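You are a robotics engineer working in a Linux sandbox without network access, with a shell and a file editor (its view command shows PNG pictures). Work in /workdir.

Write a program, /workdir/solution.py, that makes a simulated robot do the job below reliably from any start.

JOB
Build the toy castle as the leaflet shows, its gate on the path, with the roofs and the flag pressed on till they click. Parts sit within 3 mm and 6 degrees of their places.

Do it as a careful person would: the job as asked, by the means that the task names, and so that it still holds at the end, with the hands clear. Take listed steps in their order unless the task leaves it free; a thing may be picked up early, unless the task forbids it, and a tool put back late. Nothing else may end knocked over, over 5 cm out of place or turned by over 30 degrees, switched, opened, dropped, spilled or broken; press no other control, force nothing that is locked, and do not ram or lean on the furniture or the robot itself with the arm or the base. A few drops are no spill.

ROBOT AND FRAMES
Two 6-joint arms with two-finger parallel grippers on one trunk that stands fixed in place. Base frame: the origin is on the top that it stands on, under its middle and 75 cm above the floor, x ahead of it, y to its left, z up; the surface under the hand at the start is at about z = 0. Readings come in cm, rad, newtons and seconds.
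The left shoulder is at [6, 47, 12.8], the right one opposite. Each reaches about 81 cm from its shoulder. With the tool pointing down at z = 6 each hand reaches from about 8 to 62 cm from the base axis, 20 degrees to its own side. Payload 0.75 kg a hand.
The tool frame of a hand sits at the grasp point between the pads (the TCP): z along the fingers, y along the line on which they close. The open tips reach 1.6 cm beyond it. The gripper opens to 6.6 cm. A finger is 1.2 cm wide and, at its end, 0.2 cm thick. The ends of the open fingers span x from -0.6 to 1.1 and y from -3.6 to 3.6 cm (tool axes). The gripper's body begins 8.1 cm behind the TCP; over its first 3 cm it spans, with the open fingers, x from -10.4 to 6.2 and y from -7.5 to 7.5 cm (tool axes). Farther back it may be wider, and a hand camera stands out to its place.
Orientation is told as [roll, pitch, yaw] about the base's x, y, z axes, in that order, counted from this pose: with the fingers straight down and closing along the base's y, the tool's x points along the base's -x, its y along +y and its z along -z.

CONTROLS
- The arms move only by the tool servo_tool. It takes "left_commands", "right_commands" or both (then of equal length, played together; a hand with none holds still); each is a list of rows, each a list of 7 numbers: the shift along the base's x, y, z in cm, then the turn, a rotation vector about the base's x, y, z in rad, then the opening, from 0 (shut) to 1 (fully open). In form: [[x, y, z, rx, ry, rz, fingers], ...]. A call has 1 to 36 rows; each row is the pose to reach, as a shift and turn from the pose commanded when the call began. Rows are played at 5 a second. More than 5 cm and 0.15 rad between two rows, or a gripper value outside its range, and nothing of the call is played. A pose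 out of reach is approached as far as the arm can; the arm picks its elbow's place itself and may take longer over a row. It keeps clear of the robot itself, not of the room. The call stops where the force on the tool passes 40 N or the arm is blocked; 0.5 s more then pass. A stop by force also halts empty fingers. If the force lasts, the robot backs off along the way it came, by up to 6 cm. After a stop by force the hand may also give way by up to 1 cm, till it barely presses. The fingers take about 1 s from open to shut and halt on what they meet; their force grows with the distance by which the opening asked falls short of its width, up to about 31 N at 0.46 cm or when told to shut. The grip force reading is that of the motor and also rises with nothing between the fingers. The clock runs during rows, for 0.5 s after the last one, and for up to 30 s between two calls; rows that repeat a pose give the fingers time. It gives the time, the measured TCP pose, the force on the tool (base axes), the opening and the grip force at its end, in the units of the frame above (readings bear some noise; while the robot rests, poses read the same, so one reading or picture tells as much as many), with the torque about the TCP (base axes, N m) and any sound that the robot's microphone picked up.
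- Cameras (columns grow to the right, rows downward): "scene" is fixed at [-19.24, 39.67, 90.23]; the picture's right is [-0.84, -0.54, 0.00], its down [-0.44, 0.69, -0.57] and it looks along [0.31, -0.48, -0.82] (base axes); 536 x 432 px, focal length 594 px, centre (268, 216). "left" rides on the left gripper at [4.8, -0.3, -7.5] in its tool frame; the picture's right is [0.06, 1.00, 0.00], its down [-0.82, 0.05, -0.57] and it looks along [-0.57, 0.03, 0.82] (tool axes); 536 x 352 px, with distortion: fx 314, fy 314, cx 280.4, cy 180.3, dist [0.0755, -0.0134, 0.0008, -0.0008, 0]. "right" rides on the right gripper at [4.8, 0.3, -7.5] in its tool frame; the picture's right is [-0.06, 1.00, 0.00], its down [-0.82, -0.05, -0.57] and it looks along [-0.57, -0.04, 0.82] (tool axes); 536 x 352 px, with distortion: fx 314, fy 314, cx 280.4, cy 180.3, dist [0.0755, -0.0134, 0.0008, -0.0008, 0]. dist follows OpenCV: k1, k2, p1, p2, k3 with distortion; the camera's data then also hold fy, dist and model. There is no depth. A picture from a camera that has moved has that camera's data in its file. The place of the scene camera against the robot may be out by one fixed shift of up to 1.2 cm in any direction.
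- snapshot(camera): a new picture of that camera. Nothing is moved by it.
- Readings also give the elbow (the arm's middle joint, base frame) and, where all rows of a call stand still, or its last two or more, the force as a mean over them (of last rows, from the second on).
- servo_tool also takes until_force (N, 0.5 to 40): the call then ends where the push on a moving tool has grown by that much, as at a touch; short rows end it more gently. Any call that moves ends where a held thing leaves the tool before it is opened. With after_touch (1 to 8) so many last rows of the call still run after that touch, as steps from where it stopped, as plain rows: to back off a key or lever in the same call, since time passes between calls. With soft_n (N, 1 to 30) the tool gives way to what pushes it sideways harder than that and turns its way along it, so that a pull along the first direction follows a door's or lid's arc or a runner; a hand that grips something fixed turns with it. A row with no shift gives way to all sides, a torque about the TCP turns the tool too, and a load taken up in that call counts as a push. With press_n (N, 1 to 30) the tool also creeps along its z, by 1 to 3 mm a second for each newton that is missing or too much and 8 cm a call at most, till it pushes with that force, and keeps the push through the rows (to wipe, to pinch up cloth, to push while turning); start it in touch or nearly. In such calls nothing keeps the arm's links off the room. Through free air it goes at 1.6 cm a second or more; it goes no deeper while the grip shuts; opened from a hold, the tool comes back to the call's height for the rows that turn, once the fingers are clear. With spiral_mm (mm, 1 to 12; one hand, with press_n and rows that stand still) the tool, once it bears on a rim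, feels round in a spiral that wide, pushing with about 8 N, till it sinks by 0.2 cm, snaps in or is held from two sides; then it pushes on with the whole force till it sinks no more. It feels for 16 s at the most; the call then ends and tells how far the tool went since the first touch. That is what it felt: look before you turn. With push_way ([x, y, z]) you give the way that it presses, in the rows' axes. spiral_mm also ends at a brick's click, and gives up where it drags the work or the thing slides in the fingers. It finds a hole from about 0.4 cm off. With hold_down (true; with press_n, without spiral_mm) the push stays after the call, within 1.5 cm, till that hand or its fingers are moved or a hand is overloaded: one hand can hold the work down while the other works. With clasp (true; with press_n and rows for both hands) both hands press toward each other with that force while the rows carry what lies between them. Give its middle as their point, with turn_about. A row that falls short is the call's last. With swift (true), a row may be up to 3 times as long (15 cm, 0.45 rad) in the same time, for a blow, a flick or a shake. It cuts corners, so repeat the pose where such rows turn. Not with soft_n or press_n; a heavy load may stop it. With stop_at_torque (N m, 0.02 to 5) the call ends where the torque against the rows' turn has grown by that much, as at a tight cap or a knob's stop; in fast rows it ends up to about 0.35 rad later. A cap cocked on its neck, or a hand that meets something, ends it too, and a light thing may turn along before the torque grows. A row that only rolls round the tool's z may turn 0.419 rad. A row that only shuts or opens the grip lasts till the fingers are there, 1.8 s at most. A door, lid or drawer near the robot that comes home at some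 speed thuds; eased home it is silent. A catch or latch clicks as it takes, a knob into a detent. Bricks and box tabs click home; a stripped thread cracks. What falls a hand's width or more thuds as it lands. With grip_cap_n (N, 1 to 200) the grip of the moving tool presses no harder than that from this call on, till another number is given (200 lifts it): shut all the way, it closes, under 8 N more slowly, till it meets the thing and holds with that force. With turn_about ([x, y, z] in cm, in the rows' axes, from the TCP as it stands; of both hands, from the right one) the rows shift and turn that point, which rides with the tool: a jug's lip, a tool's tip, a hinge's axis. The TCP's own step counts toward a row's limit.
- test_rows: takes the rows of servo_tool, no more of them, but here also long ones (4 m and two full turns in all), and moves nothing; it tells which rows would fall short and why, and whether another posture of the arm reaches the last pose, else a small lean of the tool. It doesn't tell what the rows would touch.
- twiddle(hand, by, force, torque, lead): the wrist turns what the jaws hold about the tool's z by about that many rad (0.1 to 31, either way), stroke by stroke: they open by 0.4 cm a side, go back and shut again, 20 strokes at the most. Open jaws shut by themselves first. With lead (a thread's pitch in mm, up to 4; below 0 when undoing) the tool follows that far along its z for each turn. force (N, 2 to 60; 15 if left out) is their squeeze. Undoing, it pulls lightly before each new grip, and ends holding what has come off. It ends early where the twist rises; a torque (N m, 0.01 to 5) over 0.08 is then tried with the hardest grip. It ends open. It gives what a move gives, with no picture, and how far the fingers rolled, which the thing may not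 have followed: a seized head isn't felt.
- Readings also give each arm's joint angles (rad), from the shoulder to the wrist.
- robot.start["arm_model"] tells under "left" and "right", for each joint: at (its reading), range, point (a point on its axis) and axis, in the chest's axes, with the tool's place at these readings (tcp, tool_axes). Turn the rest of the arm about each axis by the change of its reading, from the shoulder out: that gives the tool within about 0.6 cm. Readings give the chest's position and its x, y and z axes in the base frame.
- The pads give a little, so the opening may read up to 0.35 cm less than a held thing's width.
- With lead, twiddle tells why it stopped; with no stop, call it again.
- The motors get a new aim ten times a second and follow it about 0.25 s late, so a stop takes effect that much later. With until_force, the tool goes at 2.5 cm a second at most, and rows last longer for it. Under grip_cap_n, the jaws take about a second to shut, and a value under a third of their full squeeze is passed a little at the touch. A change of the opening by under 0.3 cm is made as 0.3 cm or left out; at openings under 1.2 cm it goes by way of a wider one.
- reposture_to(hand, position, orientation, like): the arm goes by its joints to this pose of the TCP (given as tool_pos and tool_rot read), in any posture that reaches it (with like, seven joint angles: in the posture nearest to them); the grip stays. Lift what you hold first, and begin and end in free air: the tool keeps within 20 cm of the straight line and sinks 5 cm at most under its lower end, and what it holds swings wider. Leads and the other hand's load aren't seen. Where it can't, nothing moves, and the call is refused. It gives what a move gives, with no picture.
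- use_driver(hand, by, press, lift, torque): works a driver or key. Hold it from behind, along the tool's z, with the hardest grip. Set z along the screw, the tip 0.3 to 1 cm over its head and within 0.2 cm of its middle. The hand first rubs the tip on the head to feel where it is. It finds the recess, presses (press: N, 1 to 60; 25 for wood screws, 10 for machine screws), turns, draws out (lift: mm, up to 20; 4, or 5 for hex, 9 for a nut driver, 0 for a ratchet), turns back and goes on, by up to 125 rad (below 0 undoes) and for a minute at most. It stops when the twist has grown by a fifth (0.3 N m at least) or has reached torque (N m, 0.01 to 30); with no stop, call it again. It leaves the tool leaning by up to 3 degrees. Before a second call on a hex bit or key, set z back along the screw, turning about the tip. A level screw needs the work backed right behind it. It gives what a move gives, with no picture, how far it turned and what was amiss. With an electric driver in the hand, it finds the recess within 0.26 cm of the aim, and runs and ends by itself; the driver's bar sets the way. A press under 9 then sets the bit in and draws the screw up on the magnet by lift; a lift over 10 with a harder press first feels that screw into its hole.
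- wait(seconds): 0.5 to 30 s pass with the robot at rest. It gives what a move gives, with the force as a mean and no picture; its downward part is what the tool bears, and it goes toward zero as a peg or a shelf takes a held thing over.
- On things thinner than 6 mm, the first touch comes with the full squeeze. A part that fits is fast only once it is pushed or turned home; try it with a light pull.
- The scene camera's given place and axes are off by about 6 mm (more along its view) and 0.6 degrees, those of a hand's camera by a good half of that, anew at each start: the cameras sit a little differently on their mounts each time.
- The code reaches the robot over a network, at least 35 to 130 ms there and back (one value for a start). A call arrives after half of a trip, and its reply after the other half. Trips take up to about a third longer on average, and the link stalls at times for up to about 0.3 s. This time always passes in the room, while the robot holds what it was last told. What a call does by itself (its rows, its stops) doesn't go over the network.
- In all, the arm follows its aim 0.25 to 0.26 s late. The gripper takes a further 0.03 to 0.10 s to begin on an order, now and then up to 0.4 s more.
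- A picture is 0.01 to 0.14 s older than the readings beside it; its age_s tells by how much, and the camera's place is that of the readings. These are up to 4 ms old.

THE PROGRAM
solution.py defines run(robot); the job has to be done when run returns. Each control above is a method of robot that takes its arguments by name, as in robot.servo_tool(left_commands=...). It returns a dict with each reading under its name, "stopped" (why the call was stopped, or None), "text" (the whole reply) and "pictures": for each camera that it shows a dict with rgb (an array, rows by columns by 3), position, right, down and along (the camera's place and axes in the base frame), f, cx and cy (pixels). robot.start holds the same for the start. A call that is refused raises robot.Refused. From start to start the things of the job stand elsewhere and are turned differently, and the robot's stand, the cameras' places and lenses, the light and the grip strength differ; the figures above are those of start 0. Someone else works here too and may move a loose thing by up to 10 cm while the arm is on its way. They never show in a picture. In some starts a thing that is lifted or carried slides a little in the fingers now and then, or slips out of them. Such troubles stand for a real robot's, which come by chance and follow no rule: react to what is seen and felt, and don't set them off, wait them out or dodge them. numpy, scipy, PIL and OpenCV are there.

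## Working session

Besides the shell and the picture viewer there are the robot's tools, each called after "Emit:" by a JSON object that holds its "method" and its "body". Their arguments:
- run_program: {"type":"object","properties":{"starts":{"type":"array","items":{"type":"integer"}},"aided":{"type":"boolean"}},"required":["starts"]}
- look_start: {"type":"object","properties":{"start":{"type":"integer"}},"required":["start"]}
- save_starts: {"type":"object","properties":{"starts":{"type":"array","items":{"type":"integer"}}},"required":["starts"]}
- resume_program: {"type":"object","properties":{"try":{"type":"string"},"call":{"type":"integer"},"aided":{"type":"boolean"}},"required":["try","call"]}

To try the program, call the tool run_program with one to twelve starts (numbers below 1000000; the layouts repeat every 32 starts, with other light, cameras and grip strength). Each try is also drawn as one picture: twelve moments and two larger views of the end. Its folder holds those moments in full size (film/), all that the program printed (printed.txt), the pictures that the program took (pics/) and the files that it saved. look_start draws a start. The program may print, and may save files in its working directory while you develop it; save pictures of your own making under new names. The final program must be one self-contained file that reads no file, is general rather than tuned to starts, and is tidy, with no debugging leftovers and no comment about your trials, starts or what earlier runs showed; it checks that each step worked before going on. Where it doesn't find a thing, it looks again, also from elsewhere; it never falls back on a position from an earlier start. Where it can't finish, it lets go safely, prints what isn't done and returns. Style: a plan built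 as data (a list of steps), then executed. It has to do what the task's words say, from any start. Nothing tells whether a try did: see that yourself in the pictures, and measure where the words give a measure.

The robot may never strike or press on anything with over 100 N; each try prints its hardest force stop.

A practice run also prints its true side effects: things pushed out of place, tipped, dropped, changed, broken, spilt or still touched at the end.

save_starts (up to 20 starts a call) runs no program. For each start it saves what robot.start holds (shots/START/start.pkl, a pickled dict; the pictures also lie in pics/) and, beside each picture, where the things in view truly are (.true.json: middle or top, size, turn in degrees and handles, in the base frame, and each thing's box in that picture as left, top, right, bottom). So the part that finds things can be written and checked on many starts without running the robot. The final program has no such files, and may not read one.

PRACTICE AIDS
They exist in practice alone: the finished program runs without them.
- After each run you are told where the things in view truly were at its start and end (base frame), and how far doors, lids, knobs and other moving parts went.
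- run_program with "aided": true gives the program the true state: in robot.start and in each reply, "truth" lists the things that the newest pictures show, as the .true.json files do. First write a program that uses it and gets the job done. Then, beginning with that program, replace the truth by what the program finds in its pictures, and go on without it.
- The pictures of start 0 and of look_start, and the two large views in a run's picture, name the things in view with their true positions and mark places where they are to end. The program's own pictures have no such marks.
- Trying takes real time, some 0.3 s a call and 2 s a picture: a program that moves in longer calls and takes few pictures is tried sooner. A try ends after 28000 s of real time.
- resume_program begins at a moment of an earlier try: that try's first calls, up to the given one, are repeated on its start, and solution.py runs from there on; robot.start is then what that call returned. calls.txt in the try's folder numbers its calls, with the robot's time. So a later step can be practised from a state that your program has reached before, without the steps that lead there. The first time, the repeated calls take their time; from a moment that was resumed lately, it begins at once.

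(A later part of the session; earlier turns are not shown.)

```bash
cd /workdir && cat src/80_builder.py
```

```text
# ---------------------------------------------------------------- building

PLACES = {"base": np.eye(4), **{step.name: step.place for step in PLAN}}
LOOKOUTS = ((4, 10), (3, 12), (2, 8), (4, 14), (0, 10), (0, 14), (0, 7), (0, BACK))
SEEN = 0.4
PLAIN = {"tan": 0.63, "grey": 0.55, "yellow": 0.55}


def in_grip(part):
    """How well a part's pose in the fingers is known."""
    spread = np.linalg.inv(trust((0.3, 0.06, 0.3), (0.025, 0.1, 0.025), part.local))
    spread[5, 5] += 0.1 * part.kind.rolls
    return np.linalg.inv(spread)


def rolled(part):
    """The poses into which a part may have rolled about its own axis."""
    return [part.pose @ placed(yaw=angle) for angle in np.arange(-6, 7) * 0.15] if part.kind.rolls else [part.pose]


def refind(views, thing, things, poses, shifts, weigh, count=3):
    """Lays a thing on its edges, from where it is thought to be and from so many poses that suit its colour."""
    middle, starts = pose(thing.shape.solid.middle), []
    for _, T in seek(views, thing.shape, poses, shifts, [other for other in things if other is not thing], 0.06, count):
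        if len(starts) < count and all(np.any(np.greater(gap(T @ middle, S @ middle), (0.5, 0.14))) for S in starts):
            starts.append(T)
    fit_from([{thing: T} for T in starts], views, [thing], lambda: {thing: weigh(thing)}, things, WIDE_FIT[1:])


def follow_slip(views, part, things):
    """Finds a held part anew if it has slid or turned between the fingers."""
    hand = part.parent.pose
    poses = [turned_about(T, apply(hand, PAD + Z), angle * hand[:3, 1]) for T in rolled(part) for angle in np.arange(-7, 8) * 0.08]
    refind(views, part, things, poses, lattice(1.6, 0.12) @ hand[:3, [0, 2, 1]].T, in_grip, 6)
    if edge_share(views, [part], things) < 0.75:
        aside = [{part: part.pose @ pose(by * X)} for by in (-1.7, -0.85, 0.85, 1.7)]
        fit_from(aside, views, [part], lambda: {part: in_grip(part)}, things, WIDE_FIT)


class Builder:
    """Takes the parts and sets them in."""

    def __init__(self, finder):
        self.finder, self.room = finder, finder.room
        self.built, self.fast, self.flawed = {"base": self.room.base}, [], []
        self.failed_grips, self.scene = [], self.room.base.pose[:3, 3]

    def open_steps(self):
        return [step for step in PLAN if step.name not in self.built]

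    def seat(self, step):
        """Where a part has to go, as the parts that take it in stand now."""
        nominal = self.room.base.pose @ step.place
        spots = np.array([spot + height * Z for _, spot, height in step.guides])
        found = np.array([apply(inv(nominal) @ self.built[name].pose @ inv(PLACES[name]) @ step.place, spot)
                          for (name, _, _), spot in zip(step.guides, spots)])
        a, b = (points[:, :2] - points[:, :2].mean(axis=0) for points in (spots, found))
        turn = placed(yaw=np.arctan2((a[:, 0] * b[:, 1] - a[:, 1] * b[:, 0]).sum(), (a * b).sum() + 1e-6))
        return nominal @ shifted(turn, (found - apply(turn, spots)).mean(axis=0) * (1, 1, 0))

    # -- taking

    def spot(self, arm, part, views, reach):
        """Finds a part, and the things next to it, as they stand to this arm's hand."""
        room, giver, before, local = self.room, self.room.other(arm), part.pose, part.local
        views.insert(0, room.look(arm))
        if giver.held is part:
            (_, T), = seek(views[:1], part.shape, [before], lattice(reach, 0.12) @ views[0].camera.pose[:3, :3].T, [], 0.06)
            loose = {giver.hand: trust(0.4, 0.02)}
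            fit_from([{giver.hand: T @ inv(local)}], views[:1], [part], lambda: loose, room.things, WIDE_FIT)
            follow_slip([views[0], views[-1]], part, room.things)
            fit([(views[0], part), (views[-1], part)], {**loose, part: in_grip(part)}, room.things)
        else:
            for thing in room.things:
                near = thing.shape.bulk.distance(apply(inv(thing.pose), before[None, :3, 3]))[0] < 9 and reach > 1
                if thing is part.parent or near and thing.parent is None and thing.kind not in (LEAFLET, part.kind):
                    refind(views[:1], thing, room.things, [thing.pose], lattice(reach, 0.2),
                           lambda one: resting(one, 0.2, 0.1, 0.005))
            tilt = 0.05 if part.kind is FLAG else 0.02
            refind(views[:1], part, room.things, [part.pose], lattice(reach, 0.12), lambda one: resting(one, 0.3, 0.2, tilt))
        found = edge_share(views[:1], [part], room.things)
        SHOW("spot", views[:1], [part], room, round(found, 2), round(merit(views[:1], part, room.things), 2), six(inv(before) @ part.pose))  #DEV
        if found < 0.7 * SEEN or part.parent is None and found < 0.7 and merit(views[:1], part, room.things) < FAIR:
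            part.local = local
            raise Trouble(f"the {part.kind.name} is not where it was")

    def face(self, arm, part, there):
        """Goes to where the hand has a part in view, some way back from this pose."""
        room = self.room
        if arm.opening < 1:
            arm.jaws(WIDEST)
        poses = np.array([there @ pose((aside, 0, -back)) for aside, back in LOOKOUTS])
        obstacles = room.obstacles(arm, alone=not room.other(arm).held)
        for margin in (MARGIN, 0.3):
            q, good = room.usable(arm, poses, obstacles, margin)
            if good.any():
                return room.travel(arm, q[good][0])
        raise Trouble(f"no way to look at the {part.kind.name}")

    def grip(self, arm, part, k, tool):
        """Closes in on a part, looking twice on the way, and shuts the fingers on it; tells whether squarely."""
        grips, giver = part.kind.grips, self.room.other(arm)
        askew = gap(tool, grips.tools[k])[1]
        span, squarely = grips.span(k, askew), grips.squaring[k] or askew < 0.01
        turning = inv(tool) @ grips.tools[k] if squarely else np.eye(4)
        self.face(arm, part, part.pose @ tool)
        views = [self.room.look(giver)] if giver.held is part else []
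        self.spot(arm, part, views, 1.5)
        if part.parent is None:
            there = part.pose @ tool
            turn_right(views, part, self.room.things, 15)
            if gap(there, part.pose @ tool)[1] > 0.1: print("   turned otherwise")  #DEV
            tool = inv(part.pose) @ there
        way_out = backed(part.pose @ tool, BACK + 0.5)
        way_in = arm.joints(np.array([way_out, backed(part.pose @ tool, 3.0)]))
        if self.room.clear(arm, way_in, self.room.obstacles(arm, [part], alone=True), 0.3).min() < 0.1:
            arm.jaws(span)
        try:
            arm.slide(shifted(backed(part.pose @ tool, BACK), 0.3 * Z), 3.0)
            arm.slide(shifted(backed(part.pose @ tool, 3.0), 0.3 * Z))
            self.spot(arm, part, views, 0.8)
            there = part.pose @ tool
            arm.jaws(span)
            arm.advance(shifted(there, 0.3 * Z), grips.spots[k], 0.6, there[:3, 2], within=0.2)
            if not arm.advance(there, grips.spots[k], 0.2, within=0.1, firm=5):
                arm.slide(shifted(arm.hand.pose, 0.08 * Z))
            off = inv(there) @ arm.hand.pose
            if np.linalg.norm(off[:3, 3]) > 0.7:
                raise Trouble(f"the fingers do not get round the {part.kind.name}")
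            arm.jaws(0.0)
            print("   gripped", arm.width, grips.widths[k], six(off), arm.reply[arm.side + "_grasp_force"])  #DEV
            if not max(grips.widths[k] - 0.4, 0.06) < arm.width < grips.widths[k] + 0.3 + 2.5 * askew * (not squarely):
                raise Trouble(f"the grip on the {part.kind.name} failed")
        except Trouble:
            arm.jaws(max(span, arm.width + 0.5))
            arm.slide(way_out)
            raise
        arm.held, arm.held_width = part, arm.width
        part.parent, part.local = arm.hand, inv(tool @ turning @ pose(off[:3, 3] * (1, 0, 1)))
        return squarely

    def check_hold(self, arm):
        if arm.lost_hold():
            raise Trouble(f"the {arm.held.kind.name} slipped out of the fingers")

    def take(self, steps):
        """Picks up the part for that one of these steps which is easiest."""
        room, options = self.room, []
        for step, part in ((step, part) for step in steps for part in room.all_of(step.kind)):
            if all(option[0] > 5 for option in options) and part not in self.built.values():
                shunned = [(arm, k) for kind, arm, k in self.failed_grips if kind is part.kind]
                options.append((*Choice(room, part, step, self.seat(step)).pick(shunned), step, part))
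        if not options:
            raise Trouble(f"there is no part for the {steps[0].name}")
        cost, arm, k, tool, step, part = min(options, key=lambda option: option[0])
        if cost == np.inf or part.parent is None and sum(kind is part.kind for kind, _, _ in self.failed_grips) > 2:
            self.failed_grips.clear()
            self.nudge(step, part)
            raise Trouble(f"the {part.kind.name} could not be gripped where it was")
        print("=====", step.name, "pick", arm.side, round(cost, 1), six(tool))  #DEV
        if not self.pick_up(arm, part, k, tool):
            self.put_down(arm)
            raise Trouble(f"the {part.kind.name} has to be gripped anew, squarely")
        return arm, step

    def nudge(self, step, part):
        """Pushes a part along the table to where it is easier to grip."""
        room, choice = self.room, Choice(self.room, part, step, self.seat(step))
        options = [(cost + min(choice.outlook(shifted(part.pose, way)), 30), arm, inv(part.pose) @ start, way)
                   for arm in room.arms for cost, start, way in nudges(room, arm, part)]
        self.scene = part.pose[:3, 3]
        if options:
            cost, arm, tool, way = min(options, key=lambda option: option[0])
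            print("===== nudge", part.kind.name, arm.side, round(cost, 1), six(part.pose @ tool), way.round(1))  #DEV
            room.park(room.other(arm))
            try:
                self.face(arm, part, part.pose @ tool)
                self.spot(arm, part, [], 1.5)
                start = part.pose @ tool
                arm.jaws(0.0)
                room.travel(arm, arm.joints(backed(start, BACK)))
                if arm.advance(start, FINGERTIP, 0.6, start[:3, 2], firm=5):
                    arm.advance(shifted(start, way), FINGERTIP, 0.6, unit(way), firm=5)
                arm.slide(backed(arm.hand.pose, BACK))
            finally:
                room.forget(part)

    def pick_up(self, arm, part, k, tool):
        """Grips a part and lifts it; tells whether it is held squarely."""
        self.scene = part.pose[:3, 3]
        self.room.park(self.room.other(arm))
        try:
            squarely = self.grip(arm, part, k, tool)
        except Trouble:
            self.failed_grips.append((part.kind, arm, k))
            self.room.forget(part)
            raise
        self.failed_grips.clear()
        self.lift(arm)
        return squarely

    @contextmanager
    def foreseeing(self, step):
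        """Lets the room look as it will at the latest when this step's turn comes."""
        room, things = self.room, self.room.things
        before = [other for other in self.open_steps() if other.number <= step.number and other is not step]
        gone = {other.kind for other in before if other.number < step.number}
        room.things = [thing for thing in things if thing.kind not in gone or thing in self.built.values()]
        room.things += [Thing(other.kind, other.place, room.base) for other in before]
        try:
            yield
        finally:
            room.things = things

    def clear_site(self, number):
        """Moves the parts of later steps away that could hardly be picked up any more when the castle has grown."""
        room = self.room
        for step in {step.kind: step for step in self.open_steps() if step.number > number}.values():
            for part in room.all_of(step.kind):
                if part.parent is None and gap(part.pose, room.base.pose)[0] < 28:
                    with self.foreseeing(step):
                        later = min(picks(room, arm, part)[0].min() for arm in room.arms)
                    if later > 5:
                        starts = [(arm, *picks(room, arm, part)) for arm in room.arms]
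                        arm, costs, tools = min(starts, key=lambda start: start[1].min())
                        if costs.min() < later - 2:
                            print("===== clearing", part.kind.name, arm.side, costs.min(), later)  #DEV
                            self.pick_up(arm, part, costs.argmin(), tools[costs.argmin()])
                            self.put_down(arm)

    def lift(self, arm):
        """Lifts the held part straight up, by 3 cm or until it is free of what is round it."""
        heights = np.arange(3, 13.0)
        poses = np.array([shifted(arm.held.pose, height * Z) for height in heights])
        free = clearance([(arm.held.shape.cloud, poses)], self.room.obstacles(arm, alone=True), 0.6) >= 0.6
        arm.slide(shifted(arm.hand.pose, heights[free.argmax()] * Z))
        self.check_hold(arm)

    def pass_on(self, giver, k, T):
        """Hands the part over to the other hand."""
        room, taker, part = self.room, self.room.other(giver), giver.held
        room.travel(giver, giver.joints(T @ inv(part.local)))
        self.check_hold(giver)
        self.grip(taker, part, k, part.kind.grips.tools[k])
        self.let_go(giver)
        self.check_hold(taker)
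        return taker

    def let_go(self, arm):
        arm.held, arm.clicked = None, False
        arm.send([arm.idle_aim()])
        arm.jaws(arm.width + 1.3)
        arm.slide(backed(arm.hand.pose, BACK))

    def put_down(self, arm):
        """Lays the held part on a free spot of the table, from which it is easy to take to its seat."""
        room, part = self.room, arm.held
        places = resting_places(room, arm, part)[:24]
        if not places:
            raise Trouble(f"there is no place to lay the {part.kind.name} down")
        step = next(step for step in self.open_steps() if step.kind is part.kind)
        with self.foreseeing(step):
            choice = Choice(room, part, step, room.base.pose @ step.place)
            _, T = min(places, key=lambda place: place[0] + min(choice.outlook(place[1]), 30))
        print("  put down", six(T))  #DEV
        self.scene, tool = T[:3, 3], T @ inv(part.local)
        room.travel(arm, arm.joints(shifted(tool, 3 * Z)))
        self.check_hold(arm)
        arm.advance(shifted(tool, -1.5 * Z), PAD, 0.4, firm=4)
        part.put(T)
        self.let_go(arm)

    # -- setting in

    def lookout(self, arm, step):
        """Takes the other hand to where it sees best how the held part stands to its guides."""
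        room, part, other = self.room, arm.held, self.room.other(arm)
        guides = [self.built[name] for name, _, _ in step.guides]
        spots = [apply(self.seat(step), spot + height * Z) for _, spot, height in step.guides]
        known = {**{guide: trust(0.05, 0.01) for guide in guides}, part: 16 * in_grip(part), room.base: trust(0.08, 0.002)}
        rows = np.vstack([(motion(part, point, list(known)) - motion(guide, point, list(known))) * [[1], [1], [0.3]]
                          for guide, point in zip(guides, spots)])
        if other.opening < 1:
            other.jaws(WIDEST)
        for near, far, lean in ((16, 27, 1.2), (20, 38, 1.4), (25, 50, 1.5)):
            poses = room.gazes(other, np.mean(spots, axis=0), near, far, lean, 900)
            for q in room.best_gazes(other, poses, list(known), known, rows)[:3]:
                path = room.route(other, q)
                if path is not None and other.follow(path):
                    return
        raise Trouble("no place to watch from")

    def watch(self, arm, step):
        """Finds, with both cameras, how the held part stands to the parts that take it in; tells whether surely."""
        room, part, castle = self.room, arm.held, list(self.built.values())
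        guides = [guide for guide in {self.built[name] for name, _, _ in step.guides} if guide is not room.base]
        views = [room.look(room.other(arm)), room.look(arm)]
        before = inv(self.seat(step)) @ part.pose  #DEV
        loose = {room.base: trust(0.3, 0.008), views[0].hand: trust(0.3, 0.01)}
        fit(list(itertools.product(views, castle)), loose, room.things, WIDE_FIT)
        follow_slip(views, part, room.things)
        planes = (np.eye(3), views[0].camera.pose[:3, :3])
        seen = [seek(views[:1], part.shape, [part.pose], lattice(1.8, 0.12) @ plane.T, castle, 0.06)[0][1] for plane in planes]
        starts = [{node: part.pose @ inv(T) @ node.pose for node in loose} for T in seen if gap(T, part.pose)[0] > 0.2]
        fit_from(starts, views, castle + [part], lambda: loose, room.things, WIDE_FIT)
        loose.update({guide: trust((0.06, 0.06, 0.03), (0.004, 0.004, 0.03)) for guide in guides})
        fit(list(itertools.product(views, castle + [part])), {**loose, part: in_grip(part)}, room.things)
        if part.shape.marks.size:
            turn_right(views, part, room.things, 25)
        shares = [edge_share(views, some, room.things) for some in ([part], castle, guides or castle)]
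        SHOW("watch", views, [part] + castle, room, np.round(shares, 2), six(inv(self.seat(step)) @ part.pose @ inv(before)))  #DEV
        return min(shares) > SEEN and shares[0] > PLAIN.get(part.shape.colour, SEEN)

    def set_in(self, arm, step, twin, short):
        """Lowers the held part into its place; short tells how far it is to slide down by itself.

        Tells whether it did so; it does not if the part has slid far in the fingers.
        """
        room, part, planned = self.room, arm.held, arm.held.local
        rims = sorted({height for _, _, height in step.guides}, reverse=True)

        def tool_at(height):
            return shifted(self.seat(step) @ twin, aside + height * Z) @ inv(part.local)

        def spot_at(rim):
            spots = [spot for _, spot, height in step.guides if height == rim]
            return apply(part.local @ inv(twin), np.mean(spots, axis=0))

        def height():
            return arm.short_of(tool_at(0), spot_at(rims[-1]))[0]

        def enter(rim):
            """A plate that catches on a rim turns in the fingers, which is seen but hardly felt."""
            arm.advance(tool_at(rim + 0.6), spot_at(rim), 0.5)
            before = part.local
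            entered = arm.advance(tool_at(max(rim - 0.55, 0.45)), spot_at(rim), 0.12, within=0.06, firm=10)
            if entered and step.slides and not self.watch(arm, step):
                return False
            return entered and not np.any(np.greater(gap(inv(before), inv(part.local)), (0.4, 0.05)))

        def sink():
            arm.advance(tool_at(short + 0.3), spot_at(rims[-1]), 0.6)
            if not short:
                arm.advance(tool_at(-1.5), spot_at(rims[-1]), 0.2, firm=6)
            print("   sunk", round(height() - short, 2), arm.clicked)  #DEV
            return height() < short + 0.45

        self.scene, arm.clicked, aside = self.seat(step)[:3, 3], False, np.zeros(3)
        room.travel(arm, arm.joints(tool_at(rims[0] + 2.6)))
        for attempt in range(7):
            self.check_hold(arm)
            if attempt % 2 == 0:
                self.lookout(arm, step)
            if not self.watch(arm, step):
                raise Trouble(f"the {step.name} and its place are not seen as expected")
            if np.any(np.greater(gap(inv(planned), inv(part.local)), (0.6, 0.12))):
                return False
            arm.slide(tool_at(rims[0] + 1.2))
            if all(enter(rim) for rim in rims) and sink() or arm.clicked:
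                break
            print("   blocked at", round(height(), 2))  #DEV
            self.check_hold(arm)
            arm.send([arm.idle_aim()])
            arm.slide(shifted(arm.hand.pose, (rims[0] + 1.8 - height()) * Z))
            aside = 0.07 * (attempt % 2) * unit(room.random.normal(size=3) * (1, 1, 0))
        else:
            raise Trouble(f"the {step.name} does not go in")
        self.check_hold(arm)
        self.built[step.name], arm.held = part, None
        grip, spot = tool_at(0), spot_at(rims[-1])
        part.put(self.seat(step), room.base)
        if step.clicks and (arm.press(spot) or part.kind is not FLAG and self.press_slopes(arm, grip)):
            self.fast.append(step.name)
        self.let_go(arm)
        self.inspect(step, [room.look(room.other(arm)), room.look(arm)])
        return True

    def press_slopes(self, arm, grip):
        """Presses a roof home with the fingertips on two of its slopes, starting from the grip on its rim."""
        arm.send([arm.idle_aim()])
        arm.jaws(WIDEST)
        arm.slide(shifted(grip, 3.2 * Z))
        arm.jaws(3.4)
        arm.advance(grip, FINGERTIP, 0.2, within=0.1, firm=5)
        clicked = arm.press(FINGERTIP, 33.0)
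        arm.slide(shifted(arm.hand.pose, 0.5 * Z))
        return clicked

    def misplaced(self, steps, views):
        """Measures how the parts of these steps sit, and gives the steps whose parts are out of place."""
        if not views:
            raise Trouble("there is no place to look at the castle from")
        room, pairs = self.room, list(itertools.product(views, self.built.values()))
        hands = {view.hand: trust(0.3, 0.01) for view in views}
        parts, wrong = [self.built[step.name] for step in steps], []
        fit(pairs, hands, room.things, WIDE_FIT)
        for part in parts:
            if part.kind.rolls:
                refind(views, part, room.things, rolled(part), lattice(0.2, 0.1), lambda one: trust(0.1, (0.02, 0.02, 0.3)))
        fit(pairs, {**hands, **{part: trust(0.3, 0.05) for part in parts}}, room.things, WIDE_FIT[1:])
        for step, part in zip(steps, parts):
            middle = pose(part.shape.solid.middle)
            shift, turn = gap(step.place @ middle, part.local @ middle)
            SHOW("seated", views if len(steps) == 1 else views[:0], [part, room.base], room, step.name, round(edge_share(views, [part], room.things), 2), round(shift, 2), six(inv(step.place) @ part.local))  #DEV
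            if shift > 0.28 or turn > 5 * DEG or edge_share(views, [part], room.things) < SEEN:
                wrong.append(step)
        return wrong

    def look_round(self, steps):
        return self.finder.look_round(np.array([apply(self.seat(step), step.kind.shape.solid.middle) for step in steps]))

    def inspect(self, step, views):
        """Checks a part that has been set in; if it is out of place or has not clicked, it is to be set in again."""
        room, part, wrong = self.room, self.built[step.name], False
        if step.name not in self.fast:
            if self.misplaced([step], views):
                views = self.look_round([step])
                wrong = self.misplaced([step], views)
            if wrong or step.clicks:
                del self.built[step.name]
                if wrong and edge_share(views, [part], room.things) < SEEN:
                    room.forget(part)
                raise Trouble(f"the {step.name} does not sit right")

    def look_over(self):
        """Looks the whole castle over, and notes the parts that seem out of place at a second look, too."""
        doubtful = self.misplaced(PLAN, self.look_round(PLAN))
        self.flawed = doubtful and self.misplaced(doubtful, self.look_round(doubtful))

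    def bring(self, arm, step):
        """Brings the held part to its place, by way of the other hand or of the table if that is easier."""
        part = arm.held
        for _ in range(5):
            grip, seat = inv(part.local), self.seat(step)
            (cost,), (way,) = puts(self.room, arm, part, step, seat, grip[None], np.array([arm.width]))
            if cost > HANDOVER_COST + 2:
                choice = Choice(self.room, part, step, seat)
                further, k, T = choice.pass_on(arm, grip, arm.width, False)
                if min(cost, further) == np.inf:
                    further, k, T = choice.pass_on(arm, grip, arm.width, True)
                if further < cost:
                    print("  handover", round(further, 1), six(part.kind.grips.tools[k]), six(T))  #DEV
                    arm = self.pass_on(arm, k, T)
                    continue
            print("  put", round(cost, 1), way and way[1])  #DEV
            if way is None:
                break
            if self.set_in(arm, step, *way):
                return
        self.put_down(arm)
        raise Trouble(f"the {step.name} has to be gripped anew")

    def go_on(self):
        """Does one more step of the leaflet, or checks the whole castle; tells whether it is finished."""
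        steps = self.open_steps()
        steps = [step for step in steps if step.number == steps[0].number]
        holder = next((arm for arm in self.room.arms if arm.held), None)
        if holder:
            step = next((step for step in steps if step.kind is holder.held.kind), None)
            self.bring(holder, step) if step else self.put_down(holder)
        elif steps:
            self.clear_site(steps[0].number)
            self.bring(*self.take(steps))
        else:
            self.look_over()
        return not steps

    def recover(self, afresh):
        """Takes the hands up and looks at what has happened; afresh, a held part is laid down first."""
        room = self.room
        for arm in room.arms:
            if arm.held:
                arm.jaws(0.0)
            if arm.lost_hold():
                self.scene = arm.hand.pose[:3, 3]
                room.forget(arm.held)
                arm.held = None
            with suppress(Trouble):
                if arm.held:
                    self.put_down(arm) if afresh else self.lift(arm)
                else:
                    arm.jaws(WIDEST)
        self.finder.review(self.scene)
```

```bash
cd /workdir && cat src/75_choice.py src/90_run.py src/70_plan.py
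```

```text
# ---------------------------------------------------------------- choosing hands and grips

SKEWS = sorted((abs(yaw) / 10 + abs(tilt) / 6.5, yaw * DEG, tilt * DEG)
               for yaw in (0, -11, 11, -22, 22, -40, 40) for tilt in (0, -8, 8, -16, 16, -25, 25))
HANDOVER_COST = 3.0
BACK = 4.5


def ease(room, arm, stages, widths, obstacles):
    """What it costs to take the bare hand through these stages of poses; infinite where it cannot go."""
    stages = np.array(stages)
    q = arm.joints(stages)
    spare = arm.chain.room(q).min(axis=0)
    good = (spare > 0.025) & (stages[0, :, 2, 2] < -0.1) & (np.ptp(q, axis=0).max(axis=1) < 1.2)
    free = np.where(good, 0.6, -1.0)
    for one in q:
        if good.any():
            free[good] = np.minimum(free[good], room.clear(arm, one[good], obstacles, 0.6, widths[good]))
            good = free > 0.03
    lean = np.arccos(np.clip(-stages[0, :, 2, 2], -1, 1))
    cramped = 4 * np.maximum(0.2 - spare, 0) + 3 * np.maximum(1.0 - q[..., 2].min(axis=0), 0)
    return np.where(good, lean ** 2 + cramped + 1.5 * (0.6 - free), np.inf)


def picks(room, arm, part, skews=SKEWS):
    """For each grip, what it costs to pick the part up so, and the tool's pose in the part's frame.

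    Where the hand cannot stand square to a free part it stands askew.
    """
    grips, obstacles = part.kind.grips, room.obstacles(arm, [part], alone=True)
    costs, chosen = np.full(len(grips.tools), np.inf), grips.tools.copy()
    up = part.pose[2, :3]
    for extra, yaw, tilt in skews if part.parent is None else skews[:1]:
        which = np.flatnonzero(costs > extra + grips.costs + 1)
        if extra > costs.min() + 5 or abs(yaw) > part.kind.play or not len(which):
            continue
        tools = grips.tools[which]
        spots = tools[:, :3, 3] + (tools[:, :3, :3] @ grips.spots[which, :, None])[..., 0]
        askew = np.tile(np.eye(4), (len(which), 1, 1))
        askew[:, :3, :3] = Rotation.from_rotvec(yaw * up + tilt * unit(cross(tools[:, :3, 1], up))).as_matrix()
        tools = shifted(askew @ shifted(tools, -spots), spots)
        there, spans = part.pose @ tools, grips.span(which, np.hypot(yaw, tilt))
        cost = extra + grips.costs[which] + 3 * (extra > 0) * ~grips.squaring[which] + ease(
            room, arm, [there, backed(there, BACK / 2), backed(there, BACK), shifted(there, 3 * Z)], spans, obstacles)
        better = cost < costs[which]
        if better.any():
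            better[better] = clearance(hand_clouds(tools[better], spans[better]), [(part.shape.bulk, np.eye(4))], 0.3) > 0.25
        costs[which[better]], chosen[which[better]] = cost[better], tools[better]
    return costs, chosen


def puts(room, arm, part, step, seat, tools, widths):
    """For each of these grips, what it costs to set the part in so, in which turn, and how high it is let go."""
    obstacles = room.obstacles(arm, [part], alone=True)
    top = max(height for _, _, height in step.guides) + 1.5
    costs, ways = np.full(len(tools), np.inf), [None] * len(tools)
    for short, twin in itertools.product((0.0, 1.2, 2.5, 4.0) if step.slides else (0.0,), part.kind.twins):
        which = np.flatnonzero(costs > 1.5 * short + 1)
        there = shifted(seat @ twin, short * Z) @ tools[which]
        stages = [there, backed(there, BACK / 2), backed(there, BACK)]
        stages += [shifted(there, (top - short) * share * Z) for share in (0.3, 0.6, 1.0)]
        cost = 1.5 * short + (short > 0) + 2 * ease(room, arm, stages, np.minimum(widths[which] + 1.2, WIDEST), obstacles)
        for k in np.flatnonzero(cost < costs[which]):
            costs[which[k]], ways[which[k]] = cost[k], (twin, short)
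    return costs, ways


def hands_apart(grip, width, grips, which):
    """How far a second hand at these grips stays from one that holds the part, as the one comes and the other goes."""
    tools, apart = grips.tools[which], np.zeros(len(which))
    good = tools[:, :3, 2] @ grip[:3, 2] < 0.7
    apart[good] = 1.0
    for coming, going in ((0, 0), (2, 0), (BACK, 0), (0, 2), (0, BACK)):
        if good.any():
            giver = [(solid, backed(grip, going) @ T) for solid, T in gripper(min(width + 1.2, WIDEST))]
            giver += [(solid, grip @ T) for solid, T in gripper(width)[:2]]
            movers = hand_clouds(backed(tools[good], coming), grips.span(which[good]) - 0.5)
            apart[good] = np.minimum(apart[good], clearance(movers, giver, 1.0))
            good = apart > 0.3
    return apart


def meeting(room, giver, grip, other_grip, part):
    """A pose of the part in the air at which both hands have their grips, or None."""
    taker, count = room.other(giver), 6000
    poses = np.tile(np.eye(4), (count, 1, 1))
    poses[:, :3, :3] = Rotation.from_quat(room.random.normal(size=(count, 4))).as_matrix()
    poses[:, :3, 3] = room.random.uniform((16, -22, 12), (40, 22, 28), (count, 3))
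    costs, joints = 0.03 * poses[:, 2, 3], []
    for arm, tool, back in ((giver, grip, BACK), (taker, other_grip, 2 * BACK)):
        q = arm.joints(np.array([poses @ tool, poses @ backed(tool, back)]))
        spare = np.where(np.ptp(q, axis=0).max(axis=1) < 1.0, arm.chain.room(q).min(axis=0), -1.0)
        costs += np.where(spare > 0.06, 4 * np.maximum(0.3 - spare, 0) + 0.3 * np.abs(q[0, :, 3]), np.inf)
        joints.append(q)
    costs += 0.05 * np.maximum(16 - np.linalg.norm(poses[:, :2, 3] - room.base.pose[:2, 3], axis=1), 0)
    around_them = room.obstacles(giver, [part], alone=True)
    for k in np.argsort(costs)[:min(25, np.isfinite(costs).sum())]:
        links = giver.solids(joints[0][0, k])[:3]
        if (clearance([(part.shape.cloud, poses[k:k + 1])], around_them, 3.0)[0] >= 3.0
                and room.clear(giver, joints[0][:, k], around_them, 3.0, WIDEST).min() >= 3.0
                and room.clear(taker, joints[1][:, k], around_them + links, 3.0, WIDEST).min() >= 3.0):
            return poses[k]
    return None


def handover(room, giver, part, grip, width, wanted):
    """The cheapest way to pass the part on: its cost, the other hand's grip and where they meet.

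    wanted tells what each grip of the other hand is going to cost from then on.
    """
    grips, which = part.kind.grips, np.flatnonzero(np.isfinite(wanted))
    apart = hands_apart(grip, width, grips, which)
    costs = np.where(apart > 0.3, HANDOVER_COST + wanted[which] + 2 * (1 - apart), np.inf)
    for k in np.argsort(costs)[:min(6, np.isfinite(costs).sum())]:
        T = meeting(room, giver, grip, grips.tools[which[k]], part)
        if T is not None:
            return costs[k], which[k], T
    return np.inf, None, None


def resting_places(room, arm, part):
    """Poses on free spots of the table in which the hand can leave the part that it holds, with their costs."""
    kind, obstacles, count = part.kind, room.obstacles(arm, alone=True), 6000
    points = room.floor(2.0)
    points = room.random.choice(points[room.usable_floor(points) & (np.hypot(points[..., 0] - 28, points[..., 1] / 2) < 22)], count)
    rests = [(way, some[0] @ A @ B) for way, some in enumerate(kind.rests) for A in kind.alike for B in kind.twins
             if abs(apply(some[0] @ A @ B, kind.shape.solid.corners)[:, 2].min()) < 0.05 and (way or A[2, 2] > 0)]
    drawn = room.random.integers(len(rests), size=count)
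    poses = shifted(spin("z", room.random.uniform(-PI, PI, count)) @ np.array([T for _, T in rests])[drawn], points)
    tools = poses @ inv(part.local)
    which = np.flatnonzero((arm.chain.room(arm.joints(tools)) > 0.1) & (tools[:, 2, 2] < -0.1))
    if len(which):
        which = which[clearance([(kind.shape.cloud, poses[which])], obstacles[1:], 3.5) >= 3.5][:300]
    if not len(which):
        return []
    stages = [shifted(tools[which], 0.3 * Z), backed(tools[which], BACK), shifted(tools[which], 3 * Z)]
    costs = 2 * ease(room, arm, stages, np.full(len(which), min(arm.width + 1.3, WIDEST)), obstacles)
    costs += 2.0 * np.array([way for way, _ in rests])[drawn[which]] + 0.04 * np.abs(points[which, 1])
    return [(costs[k], poses[which[k]]) for k in np.argsort(costs)[:np.isfinite(costs).sum()]]


def nudges(room, arm, part):
    """Ways to push a part aside with the shut fingertips: the cost, the tool's first pose and its way from there."""
    obstacles, own, found = room.obstacles(arm, [part], alone=True), [(part.shape.bulk, part.pose)], []
    angles = room.random.uniform((-PI, 0, -PI), (PI, 0.85, PI), (800, 3))
    tools = np.array([tilted(*some) for some in angles])
    heights = max(apply(part.pose, part.shape.solid.corners)[:, 2].min(), 0) + 0.15 + 0.55 * np.sin(angles[:, 1])
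    tools = shifted(tools, np.outer(heights, Z) - tools[:, :3, :3] @ FINGERTIP)
    for way, length in itertools.product(ring(1, 0, 12), (5, 9)):
        moved = np.array([shifted(part.pose, 0.3 * Z + by * way) for by in range(length + 1)])
        free = clearance([(part.shape.cloud, moved)], obstacles, 0.2)
        if free.min() > free[0] - 0.15:
            line = apply(part.pose, part.shape.body).mean(axis=0) - np.outer(np.arange(9, 0, -0.2), way)
            starts = shifted(tools, line[np.argmax(part.shape.bulk.distance(apply(inv(part.pose), line)) < 1.8)] * (1, 1, 0))
            stages = [shifted(starts, share * (length + 1) * way) for share in (0, 0.33, 0.66, 1)]
            costs = ease(room, arm, stages + [backed(starts, BACK), backed(stages[-1], BACK)], np.zeros(len(starts)), obstacles)
            for k in np.argsort(costs)[:np.isfinite(costs).sum()]:
                if clearance(hand_clouds(np.array([backed(starts[k], by) for by in (0, 2, BACK)]), 0.0), own, 0.3).min() >= 0.3:
                    found.append((costs[k] + length / 10, starts[k], (length + 1) * way))
                    break
    return found


class Choice:
    """Knows for one part which grips of which hand lead to its seat, at once or by way of the other hand."""

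    def __init__(self, room, part, step, seat):
        self.room, self.part, self.grips = room, part, part.kind.grips
        self.direct = {arm: self.grips.costs + puts(room, arm, part, step, seat, self.grips.tools, self.grips.widths)[0]
                       for arm in room.arms}

    @cached_property
    def roundabout(self):
        """What each grip costs if the part is passed on once more from it."""
        everyone, costs = np.arange(len(self.grips.tools)), {}
        for arm in self.room.arms:
            then = self.direct[self.room.other(arm)]
            costs[arm] = np.full(len(everyone), np.inf)
            for k in np.argsort(then)[:min(5, np.isfinite(then).sum())]:
                apart = hands_apart(self.grips.tools[k], self.grips.widths[k], self.grips, everyone)
                cost = then[k] + HANDOVER_COST + self.grips.costs + 2 * (1 - apart)
                costs[arm] = np.minimum(costs[arm], np.where(apart > 0.5, cost, np.inf))
        return costs

    def pass_on(self, arm, grip, width, twice):
        wanted = self.roundabout if twice else self.direct
        return handover(self.room, arm, self.part, grip, width, wanted[self.room.other(arm)])

    def outlook(self, T):
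        """Roughly what it would cost to take the part to its seat if it rested at this pose."""
        trial, things = Thing(self.part.kind, T), self.room.things
        self.room.things = self.room.but(self.part)
        costs = [picks(self.room, arm, trial, SKEWS[:1])[0] + np.minimum(self.direct[arm], self.roundabout[arm]) for arm in self.room.arms]
        self.room.things = things
        return np.min(costs)

    def pick(self, shunned=()):
        """The best start: its cost, the arm, the grip's number and the tool's pose in the part's frame."""
        starts, best = [], (np.inf, None, None, None)
        for arm in self.room.arms:
            costs, tools = picks(self.room, arm, self.part)
            starts += [(costs[k] + 1.5 * shunned.count((arm, k)), arm, k, tools[k]) for k in np.flatnonzero(np.isfinite(costs))]
        starts.sort(key=lambda start: start[0])
        for cost, arm, k, tool in starts:
            best = min(best, (cost + self.direct[arm][k], arm, k, tool), key=lambda start: start[0])
        for twice in (False, True):
            if starts and starts[0][0] + (1 + twice) * (HANDOVER_COST + 0.5) < best[0]:
                likely = [] if twice else sorted(starts, key=lambda start: start[0] + self.roundabout[start[1]][start[2]])
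                for cost, arm, k, tool in likely[:8] + starts[:8]:
                    if cost + (1 + twice) * (HANDOVER_COST + 0.5) < best[0]:
                        cost += self.pass_on(arm, self.grips.tools[k], self.grips.widths[k], twice)[0]
                        best = min(best, (cost, arm, k, tool), key=lambda start: start[0])
        if best[0] == np.inf and starts and any(np.isfinite(costs).any() for costs in self.direct.values()):
            return (starts[0][0] + 10 * HANDOVER_COST, *starts[0][1:])
        return best


def attempt(robot, action, *arguments):
    """Gives what the action gives, or None if it runs into trouble."""
    try:
        return action(*arguments)
    except (Trouble, robot.Refused) as trouble:
        print("Setback:", trouble)
        return None


def build(robot, builder):
    """Works through the plan; after each setback it looks again and goes on from what it finds."""
    setbacks, most_built = 0, 0
    while setbacks < 9:
        KEEP(builder)  #DEV
        finished = attempt(robot, builder.go_on)
        if finished:
            return
        if len(builder.built) > most_built:
            setbacks, most_built = 0, len(builder.built)
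        if finished is None:
            setbacks += 1
            attempt(robot, builder.recover, setbacks % 4 == 0)


def run(robot):
    room = Room(robot)
    finder, done = Finder(room), []
    if attempt(robot, finder.survey) or attempt(robot, finder.survey):
        builder = Builder(finder)
        build(robot, builder)
        done = [step for step in PLAN if step.name in builder.built and step not in builder.flawed]
        for arm in room.arms:
            if arm.held:
                attempt(robot, builder.put_down, arm)
    for arm in room.arms:
        attempt(robot, room.park, arm)
    missing = [step.name for step in PLAN if step not in done]
    print("Not done: " + ", ".join(missing) if missing else "The castle is built.")


# ---------------------------------------------------------------- the leaflet's steps

@dataclass(eq=False)
class Step:
    """One part to be set in.

    Steps under one number of the leaflet may be taken in any order.
    place is its pose on the base. Each guide names an earlier part that takes it in, the spot of
    the new part that enters there, and how far over its place the new part then is.
    """
    number: int
    name: str
    kind: Kind
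    place: np.ndarray
    guides: list
    clicks: bool = False
    slides: bool = False


def socket(bearing, height=0.5):
    """A pose over a socket of the base, facing its middle."""
    return placed(yaw=bearing * DEG) @ placed(13 / np.sqrt(3), 0, height, PI)


def side(bearing, height=1.33):
    """A pose between two sockets, its x running anticlockwise."""
    return placed(yaw=bearing * DEG) @ placed(6.5 / np.sqrt(3), 0, height, PI / 2)


def around(name, height):
    return [(name, (x, 0, 0), height) for x in (-1.5, 1.5)]


def between(first, second, heights):
    return [(first, (-4.6, 0, 0), heights[0]), (second, (4.6, 0, 0), heights[1])]


PLAN = [
    Step(2, "tall tower", TALL_TOWER, socket(90), around("base", 0.83)),
    Step(2, "left tower", SHORT_TOWER, socket(210), around("base", 0.83)),
    Step(2, "right tower", SHORT_TOWER, socket(330), around("base", 0.83)),
    Step(3, "left wall", WALL, side(150), between("tall tower", "left tower", (9.57, 6.97)), slides=True),
    Step(3, "right wall", WALL, side(30), between("right tower", "tall tower", (6.97, 9.57)), slides=True),
    Step(4, "gate", GATE, side(270), between("left tower", "right tower", (6.97, 6.97)), slides=True),
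    Step(5, "portcullis", PORTCULLIS, side(270), around("gate", 5.8), slides=True),
    Step(6, "left roof", DARK_ROOF, socket(210, 7.7), around("left tower", 0.6), clicks=True),
    Step(6, "right roof", DARK_ROOF, socket(330, 7.7), around("right tower", 0.6), clicks=True),
    Step(6, "red roof", RED_ROOF, socket(90, 10.3), around("tall tower", 0.6), clicks=True),
    Step(7, "flag", FLAG, socket(90, 14.5), [("red roof", (0, 0, 0), 0.7)], clicks=True),
]
```

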